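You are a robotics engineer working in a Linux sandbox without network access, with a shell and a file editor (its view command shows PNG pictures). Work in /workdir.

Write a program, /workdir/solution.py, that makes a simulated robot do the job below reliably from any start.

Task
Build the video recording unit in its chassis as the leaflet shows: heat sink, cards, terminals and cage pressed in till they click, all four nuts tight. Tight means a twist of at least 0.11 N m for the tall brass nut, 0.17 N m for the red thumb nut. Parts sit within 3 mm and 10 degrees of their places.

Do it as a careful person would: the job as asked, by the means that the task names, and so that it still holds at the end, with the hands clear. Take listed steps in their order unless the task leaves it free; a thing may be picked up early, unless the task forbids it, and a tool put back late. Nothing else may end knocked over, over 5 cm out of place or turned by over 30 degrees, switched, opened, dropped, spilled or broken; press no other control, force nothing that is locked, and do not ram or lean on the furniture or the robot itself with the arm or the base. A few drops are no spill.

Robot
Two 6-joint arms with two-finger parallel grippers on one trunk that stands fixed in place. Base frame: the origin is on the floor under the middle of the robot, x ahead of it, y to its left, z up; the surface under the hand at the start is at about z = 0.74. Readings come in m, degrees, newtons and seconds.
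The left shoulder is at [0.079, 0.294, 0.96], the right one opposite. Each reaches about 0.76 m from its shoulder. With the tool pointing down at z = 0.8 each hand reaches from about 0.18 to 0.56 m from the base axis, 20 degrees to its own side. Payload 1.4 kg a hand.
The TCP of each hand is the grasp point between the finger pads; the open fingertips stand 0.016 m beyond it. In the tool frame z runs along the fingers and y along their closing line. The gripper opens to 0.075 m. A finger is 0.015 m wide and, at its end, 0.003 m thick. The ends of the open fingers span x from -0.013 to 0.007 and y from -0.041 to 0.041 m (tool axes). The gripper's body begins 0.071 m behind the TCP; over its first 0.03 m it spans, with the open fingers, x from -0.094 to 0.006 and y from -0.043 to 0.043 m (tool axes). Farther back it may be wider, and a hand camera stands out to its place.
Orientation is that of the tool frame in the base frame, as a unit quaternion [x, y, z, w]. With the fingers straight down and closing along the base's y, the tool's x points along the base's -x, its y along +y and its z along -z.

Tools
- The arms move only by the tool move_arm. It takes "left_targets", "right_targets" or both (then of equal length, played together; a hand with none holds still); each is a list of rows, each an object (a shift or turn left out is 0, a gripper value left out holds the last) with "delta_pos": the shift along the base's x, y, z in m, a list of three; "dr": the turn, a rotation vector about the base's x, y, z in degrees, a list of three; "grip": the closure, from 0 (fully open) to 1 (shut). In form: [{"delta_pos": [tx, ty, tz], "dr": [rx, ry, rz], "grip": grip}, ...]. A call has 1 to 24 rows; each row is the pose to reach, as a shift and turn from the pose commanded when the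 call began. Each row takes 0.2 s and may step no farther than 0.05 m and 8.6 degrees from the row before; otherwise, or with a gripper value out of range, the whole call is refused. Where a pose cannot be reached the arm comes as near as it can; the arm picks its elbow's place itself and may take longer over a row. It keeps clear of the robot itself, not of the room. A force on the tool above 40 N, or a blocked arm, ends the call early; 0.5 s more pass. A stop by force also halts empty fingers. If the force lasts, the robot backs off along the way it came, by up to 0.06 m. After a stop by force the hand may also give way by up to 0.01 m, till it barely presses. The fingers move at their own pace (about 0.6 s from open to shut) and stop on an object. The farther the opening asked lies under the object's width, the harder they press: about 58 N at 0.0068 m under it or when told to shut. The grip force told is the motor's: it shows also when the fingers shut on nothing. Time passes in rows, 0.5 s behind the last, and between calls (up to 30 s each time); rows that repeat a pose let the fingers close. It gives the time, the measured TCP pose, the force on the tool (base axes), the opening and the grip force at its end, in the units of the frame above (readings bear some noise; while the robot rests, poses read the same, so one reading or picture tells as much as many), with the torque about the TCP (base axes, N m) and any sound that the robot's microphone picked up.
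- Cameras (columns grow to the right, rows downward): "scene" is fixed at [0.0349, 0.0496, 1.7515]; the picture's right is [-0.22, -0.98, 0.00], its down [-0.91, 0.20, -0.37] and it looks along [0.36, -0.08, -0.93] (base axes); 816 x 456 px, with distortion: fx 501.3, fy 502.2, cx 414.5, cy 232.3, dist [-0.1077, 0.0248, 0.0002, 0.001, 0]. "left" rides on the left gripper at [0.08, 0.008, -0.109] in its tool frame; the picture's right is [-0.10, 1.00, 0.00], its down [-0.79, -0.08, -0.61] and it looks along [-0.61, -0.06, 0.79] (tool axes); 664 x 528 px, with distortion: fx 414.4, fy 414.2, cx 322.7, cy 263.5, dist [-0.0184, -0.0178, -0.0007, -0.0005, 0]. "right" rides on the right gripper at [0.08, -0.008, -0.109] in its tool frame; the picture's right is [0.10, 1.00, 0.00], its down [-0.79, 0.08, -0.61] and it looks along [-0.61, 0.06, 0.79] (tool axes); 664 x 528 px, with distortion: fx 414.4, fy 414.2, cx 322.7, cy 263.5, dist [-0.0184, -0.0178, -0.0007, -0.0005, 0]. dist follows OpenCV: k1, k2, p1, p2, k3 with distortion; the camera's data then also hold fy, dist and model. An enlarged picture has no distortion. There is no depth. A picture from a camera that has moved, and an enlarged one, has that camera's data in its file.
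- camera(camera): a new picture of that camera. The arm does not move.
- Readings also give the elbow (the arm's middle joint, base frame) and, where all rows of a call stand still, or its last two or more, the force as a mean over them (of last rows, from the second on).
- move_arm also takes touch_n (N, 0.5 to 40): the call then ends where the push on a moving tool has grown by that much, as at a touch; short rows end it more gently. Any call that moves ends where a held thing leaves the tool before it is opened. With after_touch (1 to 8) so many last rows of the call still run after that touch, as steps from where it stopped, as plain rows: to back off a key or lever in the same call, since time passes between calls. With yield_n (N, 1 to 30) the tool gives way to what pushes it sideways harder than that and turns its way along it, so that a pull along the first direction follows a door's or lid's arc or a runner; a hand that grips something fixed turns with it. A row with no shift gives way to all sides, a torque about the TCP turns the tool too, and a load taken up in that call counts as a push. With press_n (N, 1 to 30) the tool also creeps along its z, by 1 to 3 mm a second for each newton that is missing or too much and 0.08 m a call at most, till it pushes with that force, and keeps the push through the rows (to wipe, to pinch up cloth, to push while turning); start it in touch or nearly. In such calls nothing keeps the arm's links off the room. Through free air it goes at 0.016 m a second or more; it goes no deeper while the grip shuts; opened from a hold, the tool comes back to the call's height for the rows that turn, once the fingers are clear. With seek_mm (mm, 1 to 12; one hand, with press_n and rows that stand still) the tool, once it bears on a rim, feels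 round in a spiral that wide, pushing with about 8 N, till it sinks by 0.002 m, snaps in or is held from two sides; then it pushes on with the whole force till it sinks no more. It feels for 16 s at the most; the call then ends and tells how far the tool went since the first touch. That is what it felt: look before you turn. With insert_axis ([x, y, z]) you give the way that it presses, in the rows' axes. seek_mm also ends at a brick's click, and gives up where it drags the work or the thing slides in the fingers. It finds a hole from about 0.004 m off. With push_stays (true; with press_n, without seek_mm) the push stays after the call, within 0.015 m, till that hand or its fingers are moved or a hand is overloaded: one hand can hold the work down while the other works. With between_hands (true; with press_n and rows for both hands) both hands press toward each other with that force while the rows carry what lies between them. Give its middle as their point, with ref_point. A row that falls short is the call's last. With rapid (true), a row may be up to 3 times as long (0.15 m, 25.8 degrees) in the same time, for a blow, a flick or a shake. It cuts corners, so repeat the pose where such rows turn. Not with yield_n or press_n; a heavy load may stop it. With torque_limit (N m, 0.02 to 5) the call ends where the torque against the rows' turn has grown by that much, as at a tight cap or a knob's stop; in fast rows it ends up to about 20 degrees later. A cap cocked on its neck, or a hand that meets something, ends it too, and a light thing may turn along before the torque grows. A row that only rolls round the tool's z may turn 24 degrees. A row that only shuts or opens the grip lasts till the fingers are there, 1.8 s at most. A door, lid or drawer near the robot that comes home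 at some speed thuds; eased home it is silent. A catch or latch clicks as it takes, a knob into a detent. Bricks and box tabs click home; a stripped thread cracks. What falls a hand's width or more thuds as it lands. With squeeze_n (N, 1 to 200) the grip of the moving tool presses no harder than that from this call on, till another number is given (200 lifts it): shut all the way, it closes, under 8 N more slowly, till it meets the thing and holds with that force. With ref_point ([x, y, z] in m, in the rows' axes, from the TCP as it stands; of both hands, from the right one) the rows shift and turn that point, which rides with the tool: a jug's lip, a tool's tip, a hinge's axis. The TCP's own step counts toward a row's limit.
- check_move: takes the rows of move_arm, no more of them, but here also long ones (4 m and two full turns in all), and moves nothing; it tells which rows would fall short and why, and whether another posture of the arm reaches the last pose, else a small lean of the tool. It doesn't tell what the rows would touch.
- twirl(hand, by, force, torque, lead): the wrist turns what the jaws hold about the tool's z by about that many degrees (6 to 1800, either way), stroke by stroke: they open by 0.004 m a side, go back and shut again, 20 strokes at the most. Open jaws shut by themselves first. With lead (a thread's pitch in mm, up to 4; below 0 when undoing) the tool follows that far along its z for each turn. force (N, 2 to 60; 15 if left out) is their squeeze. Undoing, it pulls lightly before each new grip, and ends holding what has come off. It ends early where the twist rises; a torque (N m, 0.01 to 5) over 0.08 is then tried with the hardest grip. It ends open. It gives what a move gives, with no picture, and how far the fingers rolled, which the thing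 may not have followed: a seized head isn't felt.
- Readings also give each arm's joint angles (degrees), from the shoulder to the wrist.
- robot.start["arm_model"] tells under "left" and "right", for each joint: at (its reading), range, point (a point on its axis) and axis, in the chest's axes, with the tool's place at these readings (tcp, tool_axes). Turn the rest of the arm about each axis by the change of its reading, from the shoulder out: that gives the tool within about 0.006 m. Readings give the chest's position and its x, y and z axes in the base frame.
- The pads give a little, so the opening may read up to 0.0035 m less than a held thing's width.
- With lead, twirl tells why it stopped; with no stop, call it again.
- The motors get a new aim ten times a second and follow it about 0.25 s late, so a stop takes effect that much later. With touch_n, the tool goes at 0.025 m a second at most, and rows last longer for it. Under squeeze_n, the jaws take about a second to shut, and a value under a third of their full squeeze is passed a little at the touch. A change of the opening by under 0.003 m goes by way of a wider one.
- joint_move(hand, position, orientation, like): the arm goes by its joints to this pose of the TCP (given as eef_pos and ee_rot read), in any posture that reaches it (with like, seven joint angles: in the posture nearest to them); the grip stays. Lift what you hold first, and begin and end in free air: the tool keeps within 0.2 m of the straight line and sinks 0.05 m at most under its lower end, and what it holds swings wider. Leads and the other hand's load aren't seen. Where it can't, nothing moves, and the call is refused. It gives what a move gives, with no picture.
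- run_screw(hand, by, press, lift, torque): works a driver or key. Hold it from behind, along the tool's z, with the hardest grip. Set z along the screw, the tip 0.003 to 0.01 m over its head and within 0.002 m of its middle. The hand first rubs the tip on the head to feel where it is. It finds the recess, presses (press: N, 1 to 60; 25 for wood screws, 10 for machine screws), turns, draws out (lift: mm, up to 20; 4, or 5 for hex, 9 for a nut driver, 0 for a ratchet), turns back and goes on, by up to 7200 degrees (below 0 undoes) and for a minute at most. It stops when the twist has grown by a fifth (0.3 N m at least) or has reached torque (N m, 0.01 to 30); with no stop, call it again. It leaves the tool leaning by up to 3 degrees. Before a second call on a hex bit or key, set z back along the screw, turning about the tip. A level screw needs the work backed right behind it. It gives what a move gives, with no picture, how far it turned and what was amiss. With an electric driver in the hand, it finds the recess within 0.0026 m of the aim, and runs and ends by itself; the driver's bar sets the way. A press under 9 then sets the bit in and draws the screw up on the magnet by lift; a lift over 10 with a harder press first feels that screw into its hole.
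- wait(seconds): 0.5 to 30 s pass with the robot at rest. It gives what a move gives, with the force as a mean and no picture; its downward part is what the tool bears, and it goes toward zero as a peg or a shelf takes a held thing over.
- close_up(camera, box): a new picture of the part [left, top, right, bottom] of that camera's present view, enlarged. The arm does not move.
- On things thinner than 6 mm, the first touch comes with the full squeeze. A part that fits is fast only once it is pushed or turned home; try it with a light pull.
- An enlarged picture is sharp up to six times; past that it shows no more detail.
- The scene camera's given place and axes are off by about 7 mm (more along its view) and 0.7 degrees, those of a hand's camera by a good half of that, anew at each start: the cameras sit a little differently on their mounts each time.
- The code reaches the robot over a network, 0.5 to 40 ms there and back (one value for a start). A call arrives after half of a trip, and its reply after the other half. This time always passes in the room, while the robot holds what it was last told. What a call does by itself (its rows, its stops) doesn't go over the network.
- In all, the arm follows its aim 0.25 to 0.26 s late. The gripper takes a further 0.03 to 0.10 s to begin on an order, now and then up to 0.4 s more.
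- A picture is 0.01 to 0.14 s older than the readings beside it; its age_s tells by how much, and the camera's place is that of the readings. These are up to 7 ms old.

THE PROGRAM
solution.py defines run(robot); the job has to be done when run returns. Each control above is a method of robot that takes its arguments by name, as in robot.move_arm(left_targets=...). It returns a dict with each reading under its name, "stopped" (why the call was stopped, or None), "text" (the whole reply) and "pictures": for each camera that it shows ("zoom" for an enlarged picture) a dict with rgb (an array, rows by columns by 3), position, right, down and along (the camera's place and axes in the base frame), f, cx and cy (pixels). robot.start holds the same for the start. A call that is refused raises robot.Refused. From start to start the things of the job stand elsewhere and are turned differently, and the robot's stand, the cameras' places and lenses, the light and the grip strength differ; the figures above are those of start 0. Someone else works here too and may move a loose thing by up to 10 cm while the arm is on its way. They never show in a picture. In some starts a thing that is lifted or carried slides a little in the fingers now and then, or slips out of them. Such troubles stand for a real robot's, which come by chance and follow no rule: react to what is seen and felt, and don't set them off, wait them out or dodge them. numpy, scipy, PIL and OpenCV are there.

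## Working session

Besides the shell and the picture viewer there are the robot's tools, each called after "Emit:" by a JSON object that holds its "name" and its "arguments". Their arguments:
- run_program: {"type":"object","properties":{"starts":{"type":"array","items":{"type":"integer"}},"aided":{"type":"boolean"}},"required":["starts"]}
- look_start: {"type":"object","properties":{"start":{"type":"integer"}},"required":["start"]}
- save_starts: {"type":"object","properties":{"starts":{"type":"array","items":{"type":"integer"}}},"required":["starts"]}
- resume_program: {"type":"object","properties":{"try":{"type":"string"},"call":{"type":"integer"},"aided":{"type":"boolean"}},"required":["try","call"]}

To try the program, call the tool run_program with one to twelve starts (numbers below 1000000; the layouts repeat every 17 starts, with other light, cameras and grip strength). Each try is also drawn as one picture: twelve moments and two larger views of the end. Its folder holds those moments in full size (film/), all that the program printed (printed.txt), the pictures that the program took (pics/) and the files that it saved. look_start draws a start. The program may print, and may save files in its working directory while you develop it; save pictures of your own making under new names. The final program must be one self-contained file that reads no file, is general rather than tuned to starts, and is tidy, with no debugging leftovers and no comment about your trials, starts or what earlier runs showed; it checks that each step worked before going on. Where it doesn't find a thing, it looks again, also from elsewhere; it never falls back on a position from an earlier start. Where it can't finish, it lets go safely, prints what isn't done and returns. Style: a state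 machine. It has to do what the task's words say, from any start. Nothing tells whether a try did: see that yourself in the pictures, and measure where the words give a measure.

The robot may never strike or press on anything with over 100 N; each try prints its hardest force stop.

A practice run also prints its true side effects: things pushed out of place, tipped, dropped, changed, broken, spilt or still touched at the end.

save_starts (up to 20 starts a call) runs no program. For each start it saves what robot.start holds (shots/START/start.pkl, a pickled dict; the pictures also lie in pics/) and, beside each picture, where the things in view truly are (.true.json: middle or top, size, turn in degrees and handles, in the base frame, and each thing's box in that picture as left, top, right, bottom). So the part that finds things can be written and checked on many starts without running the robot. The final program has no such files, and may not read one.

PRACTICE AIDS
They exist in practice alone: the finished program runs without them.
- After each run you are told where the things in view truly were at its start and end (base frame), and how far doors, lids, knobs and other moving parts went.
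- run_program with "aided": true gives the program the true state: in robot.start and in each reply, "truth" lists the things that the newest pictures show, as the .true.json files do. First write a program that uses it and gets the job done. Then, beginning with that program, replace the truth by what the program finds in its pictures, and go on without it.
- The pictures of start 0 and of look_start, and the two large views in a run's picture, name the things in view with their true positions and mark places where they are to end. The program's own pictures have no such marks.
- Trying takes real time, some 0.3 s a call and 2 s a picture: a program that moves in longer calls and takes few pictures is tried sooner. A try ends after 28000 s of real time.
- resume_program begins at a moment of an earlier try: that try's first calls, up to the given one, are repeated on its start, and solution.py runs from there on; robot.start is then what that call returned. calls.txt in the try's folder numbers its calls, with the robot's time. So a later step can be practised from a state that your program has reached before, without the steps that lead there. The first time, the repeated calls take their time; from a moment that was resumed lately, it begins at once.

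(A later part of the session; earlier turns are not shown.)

Emit:
{"name": "run_program", "arguments": {"starts": [102,103,104,105,106,107,108,109,110,111,112,113]}}

```text
start 102: the program ran to its end; ended at 1954 s after 1169 calls; force stops 0; side effects: none; picture: runs/031_start102/film.png
truly, at the start (base frame, m): main board middle [0.379, 0.344, 0.747], turned -87.0 degrees; coin cell middle [0.389, 0.065, 0.76], turned -90.0 degrees; cooling fan middle [0.278, -0.129, 0.745], turned 84.0 degrees; dust filter middle [0.365, 0.005, 0.778], turned -90.0 degrees; video disk middle [0.4, -0.17, 0.785], turned -90.0 degrees; video disk middle [0.4, -0.235, 0.785], turned -90.0 degrees; recorder lid middle [0.548, -0.239, 0.791], turned 81.0 degrees; tall brass nut middle [0.654, 0.196, 0.761], turned 33.0 degrees; tall brass nut middle [0.369, -0.037, 0.761], turned -177.0 degrees; heat sink middle [0.606, 0.131, 0.759], turned -176.0 degrees; memory card middle [0.485, 0.155, 0.764], turned -90.0 degrees; power card middle [0.284, 0.157, 0.756], turned 30.0 degrees; alarm terminal middle [0.355, 0.181, 0.759], turned 29.0 degrees; alarm terminal middle [0.272, -0.076, 0.749], turned -96.0 degrees; disk cage middle [0.4, -0.085, 0.77], turned -90.0 degrees; red thumb nut middle [0.314, -0.327, 0.757], turned 113.0 degrees
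truly, at the end (base frame, m): recorder lid middle [0.559, -0.012, 0.811], turned -90.0 degrees; red thumb nut middle [0.612, -0.038, 0.842], turned 94.0 degrees; red thumb nut middle [0.506, -0.037, 0.842], turned 49.0 degrees; red t-shirt middle [0.42, -0.52, 0.773]; grey washing basket middle [0.43, -0.526, 0.76], turned -90.0 degrees
The unit is built.

start 103: the program ran to its end; ended at 2617 s after 1364 calls; force stops 0; side effects: none; picture: runs/031_start103/film.png
truly, at the start (base frame, m): main board middle [0.642, 0.267, 0.765], turned -90.0 degrees; coin cell middle [0.439, 0.115, 0.76], turned -90.0 degrees; cooling fan middle [0.377, 0.276, 0.77], turned 167.0 degrees; dust filter middle [0.415, 0.055, 0.778], turned -90.0 degrees; video disk middle [0.45, -0.12, 0.785], turned -90.0 degrees; video disk middle [0.45, -0.185, 0.785], turned -90.0 degrees; recorder lid middle [0.61, -0.181, 0.791], turned 89.0 degrees; tall brass nut middle [0.518, 0.045, 0.761], turned 176.0 degrees; tall brass nut middle [0.669, 0.182, 0.761], turned -133.0 degrees; heat sink middle [0.604, 0.168, 0.759], turned -80.0 degrees; memory card middle [0.535, 0.205, 0.764], turned -90.0 degrees; power card middle [0.361, 0.189, 0.755], turned -23.0 degrees; alarm terminal middle [0.486, 0.325, 0.759], turned 62.0 degrees; alarm terminal middle [0.338, 0.331, 0.752], turned -158.0 degrees; disk cage middle [0.357, -0.001, 0.77], turned -177.0 degrees; red thumb nut middle [0.328, -0.108, 0.747], turned 143.0 degrees
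truly, at the end (base frame, m): recorder lid middle [0.609, 0.038, 0.811], turned -90.0 degrees; red thumb nut middle [0.556, 0.013, 0.842], turned 94.0 degrees; red thumb nut middle [0.662, 0.012, 0.842], turned -133.0 degrees; red t-shirt middle [0.47, -0.47, 0.773]; grey washing basket middle [0.48, -0.476, 0.76], turned -90.0 degrees
Trouble in carry: the arm was stopped on its way
Trouble in carry: the arm was stopped on its way
Trouble in release: something is in the hand's way
Trouble in lower: the red nut does not go in
The unit is built.

start 104: the program ran to its end; ended at 2419 s after 1487 calls; force stops 0; side effects: none; picture: runs/031_start104/film.png
truly, at the start (base frame, m): main board middle [0.636, 0.11, 0.765], turned -22.0 degrees; coin cell middle [0.439, -0.035, 0.76], turned -90.0 degrees; cooling fan middle [0.334, -0.329, 0.765], turned 158.0 degrees; dust filter middle [0.415, -0.095, 0.778], turned -90.0 degrees; video disk middle [0.45, -0.27, 0.785], turned -90.0 degrees; video disk middle [0.45, -0.335, 0.785], turned -90.0 degrees; recorder lid middle [0.618, -0.338, 0.791], turned -90.0 degrees; tall brass nut middle [0.74, 0.107, 0.751], turned -59.0 degrees; tall brass nut middle [0.478, -0.086, 0.761], turned 90.0 degrees; heat sink middle [0.51, 0.189, 0.757], turned -45.0 degrees; memory card middle [0.535, 0.055, 0.764], turned -90.0 degrees; power card middle [0.414, 0.198, 0.747], turned -109.0 degrees; alarm terminal middle [0.337, 0.017, 0.749], turned 120.0 degrees; alarm terminal middle [0.442, -0.078, 0.759], turned 163.0 degrees; disk cage middle [0.346, -0.12, 0.768], turned 11.0 degrees; red thumb nut middle [0.408, -0.222, 0.757], turned -37.0 degrees
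truly, at the end (base frame, m): recorder lid middle [0.609, -0.113, 0.811], turned -90.0 degrees; red thumb nut middle [0.662, -0.138, 0.842], turned -123.0 degrees; red thumb nut middle [0.556, -0.137, 0.842], turned -124.0 degrees; red t-shirt middle [0.47, -0.62, 0.773]; grey washing basket middle [0.48, -0.626, 0.76], turned -90.0 degrees
Trouble in lower: the brass nut does not go in
Trouble in lower: the brass nut does not go in
Trouble in lower: the brass nut does not go in
Trouble in grip: the fingers did not close on the power card
The unit is built.

start 105: the program ran to its end; ended at 2256 s after 1346 calls; force stops 0; side effects: none; picture: runs/031_start105/film.png
truly, at the start (base frame, m): main board middle [0.492, 0.317, 0.765], turned -90.0 degrees; coin cell middle [0.289, 0.165, 0.76], turned -90.0 degrees; cooling fan middle [0.246, 0.309, 0.77], turned -88.0 degrees; dust filter middle [0.265, 0.105, 0.778], turned -90.0 degrees; video disk middle [0.3, -0.07, 0.785], turned -90.0 degrees; video disk middle [0.3, -0.135, 0.785], turned -90.0 degrees; recorder lid middle [0.468, -0.138, 0.791], turned -90.0 degrees; tall brass nut middle [0.24, 0.199, 0.761], turned -166.0 degrees; tall brass nut middle [0.244, 0.419, 0.751], turned -77.0 degrees; heat sink middle [0.238, 0.253, 0.759], turned 35.0 degrees; memory card middle [0.385, 0.255, 0.764], turned -90.0 degrees; power card middle [0.31, 0.394, 0.75], turned -112.0 degrees; alarm terminal middle [0.321, 0.331, 0.759], turned 95.0 degrees; alarm terminal middle [0.329, 0.195, 0.759], turned 149.0 degrees; disk cage middle [0.3, 0.015, 0.77], turned -90.0 degrees; red thumb nut middle [0.206, -0.008, 0.757], turned -171.0 degrees
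truly, at the end (base frame, m): recorder lid middle [0.459, 0.088, 0.811], turned -90.0 degrees; red thumb nut middle [0.512, 0.063, 0.842], turned -151.0 degrees; red thumb nut middle [0.406, 0.063, 0.842], turned 175.0 degrees; red t-shirt middle [0.32, -0.42, 0.773]; grey washing basket middle [0.33, -0.426, 0.76], turned -90.0 degrees; teal t-shirt middle [0.574, 0.551, 0.772]; cream washing basket middle [0.585, 0.56, 0.76], turned -90.0 degrees
Trouble in grip: the fingers did not close on the power card
Trouble in grip: the fingers did not close on the power card
Trouble in lower: the disk does not go in
Trouble in lower: the disk does not go in
Trouble in lower: the disk does not go in
Trouble in lower: the disk does not go in
Trouble in lower: the disk does not go in
Trouble in lower: the disk does not go in
Trouble in lower: the disk does not go in
Trouble in lower: the disk does not go in
Trouble in lower: the lid does not go in
Trouble in align: something is in the hand's way
Trouble in align: something is in the hand's way
Trouble in align: something is in the hand's way
The unit is built.

start 106: the program ran to its end; ended at 1926 s after 1161 calls; force stops 0; side effects: none; picture: runs/031_start106/film.png
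truly, at the start (base frame, m): main board middle [0.563, 0.079, 0.765], turned -180.0 degrees; coin cell middle [0.389, -0.035, 0.76], turned -90.0 degrees; cooling fan middle [0.455, 0.144, 0.77], turned -2.0 degrees; dust filter middle [0.365, -0.095, 0.778], turned -90.0 degrees; video disk middle [0.4, -0.27, 0.785], turned -90.0 degrees; video disk middle [0.4, -0.335, 0.785], turned -90.0 degrees; recorder lid middle [0.568, -0.338, 0.791], turned -90.0 degrees; tall brass nut middle [0.309, -0.111, 0.761], turned 106.0 degrees; tall brass nut middle [0.366, -0.234, 0.761], turned 95.0 degrees; heat sink middle [0.443, 0.247, 0.749], turned 45.0 degrees; memory card middle [0.485, 0.055, 0.764], turned -90.0 degrees; power card middle [0.291, -0.065, 0.756], turned -18.0 degrees; alarm terminal middle [0.345, 0.199, 0.749], turned -7.0 degrees; alarm terminal middle [0.324, 0.021, 0.759], turned 45.0 degrees; disk cage middle [0.4, -0.185, 0.77], turned -90.0 degrees; red thumb nut middle [0.325, -0.394, 0.757], turned 66.0 degrees
truly, at the end (base frame, m): main board middle [0.57, -0.078, 0.767], turned -91.0 degrees; coin cell middle [0.554, -0.119, 0.771], turned -91.0 degrees; cooling fan middle [0.513, -0.073, 0.776], turned 89.0 degrees; recorder lid middle [0.56, -0.112, 0.811], turned -91.0 degrees; tall brass nut middle [0.59, -0.118, 0.773], turned 103.0 degrees; tall brass nut middle [0.537, -0.038, 0.773], turned 56.0 degrees; heat sink middle [0.566, -0.074, 0.772], turned 89.0 degrees; memory card middle [0.532, -0.086, 0.776], turned -91.0 degrees; power card middle [0.581, -0.036, 0.778], turned -91.0 degrees; alarm terminal middle [0.606, -0.089, 0.771], turned -90.0 degrees; alarm terminal middle [0.606, -0.057, 0.771], turned -90.0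 degrees; disk cage middle [0.559, -0.173, 0.776], turned -91.0 degrees; red thumb nut middle [0.613, -0.138, 0.842], turned -25.0 degrees; red thumb nut middle [0.507, -0.137, 0.842], turned 145.0 degrees; red t-shirt middle [0.42, -0.62, 0.773]; grey washing basket middle [0.43, -0.626, 0.76], turned -90.0 degrees
Trouble in lower: the disk does not go in
Trouble in lower: the disk does not go in
Trouble in lower: the disk does not go in
Trouble in grip: the fingers did not get round the part
The unit is built.

start 107: the program ran to its end; ended at 1895 s after 1090 calls; force stops 0; side effects: none; picture: runs/031_start107/film.png
truly, at the start (base frame, m): main board middle [0.566, 0.188, 0.765], turned -13.0 degrees; coin cell middle [0.389, 0.015, 0.76], turned -90.0 degrees; cooling fan middle [0.354, 0.247, 0.76], turned 24.0 degrees; dust filter middle [0.365, -0.045, 0.778], turned -90.0 degrees; video disk middle [0.4, -0.22, 0.785], turned -90.0 degrees; video disk middle [0.4, -0.285, 0.785], turned -90.0 degrees; recorder lid middle [0.568, -0.288, 0.791], turned -90.0 degrees; tall brass nut middle [0.479, 0.241, 0.751], turned 0.0 degrees; tall brass nut middle [0.312, 0.082, 0.761], turned -37.0 degrees; heat sink middle [0.298, 0.036, 0.757], turned 128.0 degrees; memory card middle [0.485, 0.105, 0.764], turned -90.0 degrees; power card middle [0.441, 0.223, 0.755], turned 76.0 degrees; alarm terminal middle [0.434, 0.295, 0.749], turned -174.0 degrees; alarm terminal middle [0.41, -0.055, 0.76], turned -75.0 degrees; disk cage middle [0.4, -0.135, 0.77], turned -90.0 degrees; red thumb nut middle [0.42, -0.323, 0.757], turned -15.0 degrees
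truly, at the end (base frame, m): main board middle [0.57, -0.028, 0.767], turned -90.0 degrees; coin cell middle [0.555, -0.068, 0.771], turned -90.0 degrees; cooling fan middle [0.512, -0.023, 0.776], turned 90.0 degrees; recorder lid middle [0.559, -0.062, 0.811], turned -90.0 degrees; tall brass nut middle [0.535, 0.012, 0.773], turned -5.0 degrees; tall brass nut middle [0.589, -0.068, 0.773], turned -100.0 degrees; heat sink middle [0.566, -0.024, 0.772], turned -90.0 degrees; memory card middle [0.532, -0.035, 0.776], turned -90.0 degrees; power card middle [0.58, 0.015, 0.778], turned 90.0 degrees; alarm terminal middle [0.606, -0.038, 0.771], turned -90.0 degrees; alarm terminal middle [0.606, -0.006, 0.771], turned -90.0 degrees; disk cage middle [0.559, -0.123, 0.776], turned -90.0 degrees; red thumb nut middle [0.506, -0.087, 0.842], turned -82.0 degrees; red thumb nut middle [0.612, -0.088, 0.842], turned 79.0 degrees; red t-shirt middle [0.42, -0.57, 0.773]; grey washing basket middle [0.43, -0.576, 0.76], turned -90.0 degrees
The unit is built.

start 108: the program ran to its end; ended at 1911 s after 1069 calls; force stops 0; side effects: none; picture: runs/031_start108/film.png
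truly, at the start (base frame, m): main board middle [0.542, 0.217, 0.765], turned -90.0 degrees; coin cell middle [0.339, 0.065, 0.76], turned -90.0 degrees; cooling fan middle [0.268, 0.188, 0.77], turned -16.0 degrees; dust filter middle [0.315, 0.005, 0.778], turned -90.0 degrees; video disk middle [0.35, -0.17, 0.785], turned -90.0 degrees; video disk middle [0.35, -0.235, 0.785], turned -90.0 degrees; recorder lid middle [0.518, -0.238, 0.791], turned -90.0 degrees; tall brass nut middle [0.299, 0.073, 0.761], turned -145.0 degrees; tall brass nut middle [0.376, 0.042, 0.761], turned -106.0 degrees; heat sink middle [0.352, 0.289, 0.756], turned 83.0 degrees; memory card middle [0.435, 0.155, 0.764], turned -90.0 degrees; power card middle [0.245, -0.049, 0.748], turned 5.0 degrees; alarm terminal middle [0.463, 0.214, 0.759], turned 105.0 degrees; alarm terminal middle [0.235, 0.165, 0.745], turned -95.0 degrees; disk cage middle [0.35, -0.085, 0.77], turned -90.0 degrees; red thumb nut middle [0.322, -0.363, 0.754], turned 146.0 degrees
truly, at the end (base frame, m): recorder lid middle [0.508, -0.012, 0.811], turned -90.0 degrees; red thumb nut middle [0.456, -0.037, 0.842], turned -115.0 degrees; red thumb nut middle [0.562, -0.038, 0.842], turned 2.0 degrees; red t-shirt middle [0.37, -0.52, 0.773]; grey washing basket middle [0.38, -0.526, 0.76], turned -90.0 degrees; teal t-shirt middle [0.625, 0.451, 0.772]; cream washing basket middle [0.635, 0.46, 0.76], turned -90.0 degrees
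Trouble in grip: the fingers did not get round the part
The unit is built.

start 109: the program did not end by itself; ended at 806 s after 428 calls; force stops 0; side effects: none; picture: runs/031_start109/film.png
truly, at the start (base frame, m): main board middle [0.642, 0.267, 0.765], turned -90.0 degrees; coin cell middle [0.439, 0.115, 0.76], turned -90.0 degrees; cooling fan middle [0.475, 0.012, 0.77], turned -170.0 degrees; dust filter middle [0.415, 0.055, 0.778], turned -90.0 degrees; video disk middle [0.45, -0.12, 0.785], turned -90.0 degrees; video disk middle [0.45, -0.185, 0.785], turned -90.0 degrees; recorder lid middle [0.618, -0.188, 0.791], turned -90.0 degrees; tall brass nut middle [0.528, 0.274, 0.761], turned 63.0 degrees; tall brass nut middle [0.414, 0.344, 0.751], turned 59.0 degrees; heat sink middle [0.384, 0.213, 0.759], turned -167.0 degrees; memory card middle [0.535, 0.205, 0.764], turned -90.0 degrees; power card middle [0.346, 0.135, 0.756], turned -170.0 degrees; alarm terminal middle [0.335, 0.313, 0.745], turned -87.0 degrees; alarm terminal middle [0.534, 0.351, 0.745], turned 22.0 degrees; disk cage middle [0.383, -0.015, 0.77], turned -92.0 degrees; red thumb nut middle [0.336, -0.151, 0.747], turned -171.0 degrees
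truly, at the end (base frame, m): main board middle [0.618, 0.073, 0.767], turned -90.0 degrees; coin cell middle [0.439, 0.115, 0.76], turned -90.0 degrees; cooling fan middle [0.474, 0.012, 0.77], turned -170.0 degrees; dust filter middle [0.414, 0.055, 0.778], turned -90.0 degrees; video disk middle [0.45, -0.12, 0.785], turned -90.0 degrees; video disk middle [0.45, -0.185, 0.785], turned -90.0 degrees; recorder lid middle [0.618, -0.188, 0.791], turned -90.0 degrees; tall brass nut middle [0.585, 0.113, 0.773], turned 96.0 degrees; tall brass nut middle [0.639, 0.033, 0.773], turned 23.0 degrees; heat sink middle [0.383, 0.213, 0.759], turned -167.0 degrees; memory card middle [0.534, 0.205, 0.764], turned -90.0 degrees; power card middle [0.346, 0.135, 0.756], turned -170.0 degrees; alarm terminal middle [0.335, 0.313, 0.745], turned -87.0 degrees; alarm terminal middle [0.534, 0.351, 0.745], turned 22.0 degrees; disk cage middle [0.382, -0.015, 0.77], turned -92.0 degrees; red thumb nut middle [0.336, -0.151, 0.747], turned -171.0 degrees

start 110: the program ran to its end; ended at 2828 s after 2091 calls; force stops 0; side effects: none; picture: runs/031_start110/film.png
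truly, at the start (base frame, m): main board middle [0.592, 0.167, 0.765], turned -90.0 degrees; coin cell middle [0.39, 0.015, 0.76], turned -90.0 degrees; cooling fan middle [0.397, 0.274, 0.76], turned 54.0 degrees; dust filter middle [0.365, -0.045, 0.778], turned -90.0 degrees; video disk middle [0.4, -0.22, 0.785], turned -90.0 degrees; video disk middle [0.4, -0.285, 0.785], turned -90.0 degrees; recorder lid middle [0.568, -0.288, 0.791], turned -90.0 degrees; tall brass nut middle [0.374, 0.092, 0.761], turned -154.0 degrees; tall brass nut middle [0.447, 0.132, 0.761], turned -70.0 degrees; heat sink middle [0.465, 0.275, 0.749], turned 61.0 degrees; memory card middle [0.485, 0.105, 0.764], turned -90.0 degrees; power card middle [0.312, 0.134, 0.755], turned -59.0 degrees; alarm terminal middle [0.52, 0.083, 0.759], turned 162.0 degrees; alarm terminal middle [0.369, 0.132, 0.759], turned 168.0 degrees; disk cage middle [0.312, -0.075, 0.77], turned 5.0 degrees; red thumb nut middle [0.391, -0.339, 0.757], turned 19.0 degrees
truly, at the end (base frame, m): recorder lid middle [0.553, -0.061, 0.823], turned 90.0 degrees; memory card middle [0.53, -0.036, 0.776], turned -90.0 degrees; red thumb nut middle [0.39, -0.333, 0.757], turned 15.0 degrees; red thumb nut middle [0.418, -0.141, 0.757], turned -10.0 degrees; red t-shirt middle [0.42, -0.57, 0.773]; grey washing basket middle [0.43, -0.576, 0.76], turned -90.0 degrees
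Trouble in lower: the brass nut does not go in
Trouble in align: something is in the hand's way
Trouble in align: something is in the hand's way
Trouble in align: something is in the hand's way
Trouble in align: something is in the hand's way
Trouble in align: something is in the hand's way
Not done: lid, red nut, red nut

start 111: the program ran to its end; ended at 2058 s after 1227 calls; force stops 0; side effects: none; picture: runs/031_start111/film.png
truly, at the start (base frame, m): main board middle [0.577, 0.227, 0.765], turned -70.0 degrees; coin cell middle [0.389, 0.065, 0.76], turned -90.0 degrees; cooling fan middle [0.291, 0.235, 0.766], turned 1.0 degrees; dust filter middle [0.365, 0.005, 0.778], turned -90.0 degrees; video disk middle [0.4, -0.17, 0.785], turned -90.0 degrees; video disk middle [0.4, -0.235, 0.785], turned -90.0 degrees; recorder lid middle [0.568, -0.238, 0.791], turned -90.0 degrees; tall brass nut middle [0.369, 0.182, 0.761], turned -24.0 degrees; tall brass nut middle [0.344, 0.239, 0.761], turned 151.0 degrees; heat sink middle [0.313, 0.135, 0.759], turned 147.0 degrees; memory card middle [0.485, 0.155, 0.764], turned -90.0 degrees; power card middle [0.426, 0.346, 0.756], turned 119.0 degrees; alarm terminal middle [0.27, 0.083, 0.749], turned -90.0 degrees; alarm terminal middle [0.313, 0.039, 0.759], turned -17.0 degrees; disk cage middle [0.351, -0.088, 0.77], turned 16.0 degrees; red thumb nut middle [0.424, -0.272, 0.757], turned 83.0 degrees
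truly, at the end (base frame, m): main board middle [0.569, 0.021, 0.767], turned -90.0 degrees; coin cell middle [0.553, -0.019, 0.771], turned -91.0 degrees; cooling fan middle [0.512, 0.028, 0.776], turned 90.0 degrees; dust filter middle [0.502, 0.027, 0.784], turned -90.0 degrees; video disk middle [0.558, -0.057, 0.794], turned -90.0 degrees; video disk middle [0.558, -0.09, 0.794], turned -91.0 degrees; recorder lid middle [0.559, -0.013, 0.811], turned -90.0 degrees; tall brass nut middle [0.536, 0.062, 0.773], turned -27.0 degrees; tall brass nut middle [0.589, -0.018, 0.773], turned 126.0 degrees; heat sink middle [0.565, 0.025, 0.772], turned 89.0 degrees; memory card middle [0.531, 0.013, 0.776], turned -91.0 degrees; power card middle [0.579, 0.064, 0.778], turned -91.0 degrees; alarm terminal middle [0.605, 0.011, 0.771], turned 89.0 degrees; alarm terminal middle [0.605, 0.043, 0.771], turned 89.0 degrees; disk cage middle [0.559, -0.073, 0.776], turned -91.0 degrees; red thumb nut middle [0.612, -0.038, 0.842], turned 41.0 degrees
Trouble in grip: the fingers did not get round the part
Trouble in grip: the fingers did not get round the part
Trouble in grip: the fingers did not get round the part
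The unit is built.

start 112: the program ran to its end; ended at 1815 s after 1056 calls; force stops 0; side effects: none; picture: runs/031_start112/film.png
truly, at the start (base frame, m): main board middle [0.542, 0.267, 0.765], turned -90.0 degrees; coin cell middle [0.339, 0.115, 0.76], turned -90.0 degrees; cooling fan middle [0.413, 0.254, 0.77], turned -170.0 degrees; dust filter middle [0.315, 0.055, 0.778], turned -90.0 degrees; video disk middle [0.35, -0.12, 0.785], turned -90.0 degrees; video disk middle [0.35, -0.185, 0.785], turned -90.0 degrees; recorder lid middle [0.518, -0.188, 0.791], turned -90.0 degrees; tall brass nut middle [0.34, 0.354, 0.751], turned -68.0 degrees; tall brass nut middle [0.265, 0.267, 0.761], turned 151.0 degrees; heat sink middle [0.287, 0.197, 0.759], turned 58.0 degrees; memory card middle [0.435, 0.205, 0.764], turned -90.0 degrees; power card middle [0.391, 0.11, 0.755], turned 40.0 degrees; alarm terminal middle [0.429, 0.358, 0.745], turned -178.0 degrees; alarm terminal middle [0.303, 0.106, 0.759], turned 155.0 degrees; disk cage middle [0.306, -0.022, 0.77], turned 81.0 degrees; red thumb nut middle [0.272, -0.215, 0.757], turned -12.0 degrees
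truly, at the end (base frame, m): recorder lid middle [0.508, 0.038, 0.811], turned -90.0 degrees; red thumb nut middle [0.562, 0.013, 0.842], turned -63.0 degrees; red thumb nut middle [0.456, 0.013, 0.842], turned -28.0 degrees; red t-shirt middle [0.37, -0.47, 0.773]; grey washing basket middle [0.38, -0.476, 0.76], turned -90.0 degrees; teal t-shirt middle [0.631, 0.502, 0.772]
Trouble in grip: the fingers did not get round the part
Trouble in grip: the fingers did not get round the part
The unit is built.

start 113: the program ran to its end; ended at 1975 s after 1147 calls; force stops 0; side effects: none; picture: runs/031_start113/film.png
truly, at the start (base frame, m): main board middle [0.525, 0.267, 0.764], turned -146.0 degrees; coin cell middle [0.339, 0.165, 0.76], turned -90.0 degrees; cooling fan middle [0.233, -0.156, 0.765], turned 160.0 degrees; dust filter middle [0.315, 0.105, 0.778], turned -90.0 degrees; video disk middle [0.35, -0.07, 0.785], turned -90.0 degrees; video disk middle [0.35, -0.135, 0.785], turned -90.0 degrees; recorder lid middle [0.518, -0.138, 0.791], turned -90.0 degrees; tall brass nut middle [0.41, 0.414, 0.751], turned -120.0 degrees; tall brass nut middle [0.427, -0.05, 0.761], turned -2.0 degrees; heat sink middle [0.302, 0.218, 0.759], turned -175.0 degrees; memory card middle [0.435, 0.255, 0.764], turned -90.0 degrees; power card middle [0.408, 0.29, 0.755], turned 177.0 degrees; alarm terminal middle [0.434, 0.403, 0.745], turned 0.0 degrees; alarm terminal middle [0.242, 0.164, 0.745], turned 177.0 degrees; disk cage middle [0.35, 0.015, 0.77], turned -90.0 degrees; red thumb nut middle [0.352, -0.168, 0.757], turned -90.0 degrees
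truly, at the end (base frame, m): recorder lid middle [0.51, 0.088, 0.811], turned -91.0 degrees; red thumb nut middle [0.457, 0.063, 0.842], turned -139.0 degrees; red thumb nut middle [0.563, 0.062, 0.842], turned 165.0 degrees; red t-shirt middle [0.37, -0.42, 0.773]; grey washing basket middle [0.38, -0.426, 0.76], turned -90.0 degrees; teal t-shirt middle [0.624, 0.551, 0.772]
Trouble in press: the terminal does not click
Trouble in grip: the fingers did not get round the part
The unit is built.
```

```bash
cd /workdir; ls runs | tail -30; ls runs/031_start109 runs/031_start110; wc -l src/*.py
```

```text
029_start74
029_start75
029_start77
029_start78
029_start79
029_start81
030_start100
030_start101
030_start85
030_start86
030_start87
030_start88
030_start91
030_start93
030_start96
030_start97
030_start98
030_start99
031_start102
031_start103
031_start104
031_start105
031_start106
031_start107
031_start108
031_start109
031_start110
031_start111
031_start112
031_start113
runs/031_start109:
calls.txt
film
film.png
pics
printed.txt
solution.py

runs/031_start110:
calls.txt
film
film.png
pics
printed.txt
solution.py
   265 src/a_geometry.py
   166 src/b_models.py
   276 src/c_vision.py
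    91 src/d_kinematics.py
   128 src/e_world.py
   302 src/f_arm.py
    88 src/g_motion.py
    80 src/h_sight.py
   231 src/i_search.py
   292 src/j_bench.py
   363 src/k_plan.py
   180 src/l_hands.py
    76 src/m_nuts.py
   475 src/p_job.py
  3013 total
```

```bash
cd /workdir; cat runs/031_start109/printed.txt; tail -30 runs/031_start109/calls.txt | cut -c1-250; ls runs/031_start109/pics | tail; echo; cat runs/031_start110/printed.txt
```

```text
399 733.3 s move_arm
400 738.2 s move_arm
401 741.9 s move_arm
402 747.1 s move_arm
403 750.8 s move_arm
404 755.8 s move_arm
405 759.5 s move_arm
406 764.8 s move_arm
407 768.5 s move_arm
408 773.3 s move_arm
409 777.0 s move_arm
410 782.2 s move_arm
411 786.0 s move_arm
412 791.0 s move_arm
413 792.1 s move_arm
414 793.2 s move_arm
415 794.3 s move_arm
416 795.5 s move_arm
417 796.6 s move_arm
418 797.7 s move_arm
419 798.9 s move_arm
420 799.8 s move_arm
421 800.7 s move_arm
422 801.7 s wait
423 802.6 s move_arm
424 804.0 s move_arm
425 805.0 s wait
426 806.1 s move_arm
427 806.2 s camera
428 806.2 s close_up
400_zoom.json
400_zoom.png
404_left.json
404_left.png
405_zoom.json
405_zoom.png
479_left.json
479_left.png
480_zoom.json
480_zoom.png

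Trouble in lower: the brass nut does not go in
Trouble in align: something is in the hand's way
Trouble in align: something is in the hand's way
Trouble in align: something is in the hand's way
Trouble in align: something is in the hand's way
Trouble in align: something is in the hand's way
Not done: lid, red nut, red nut
```

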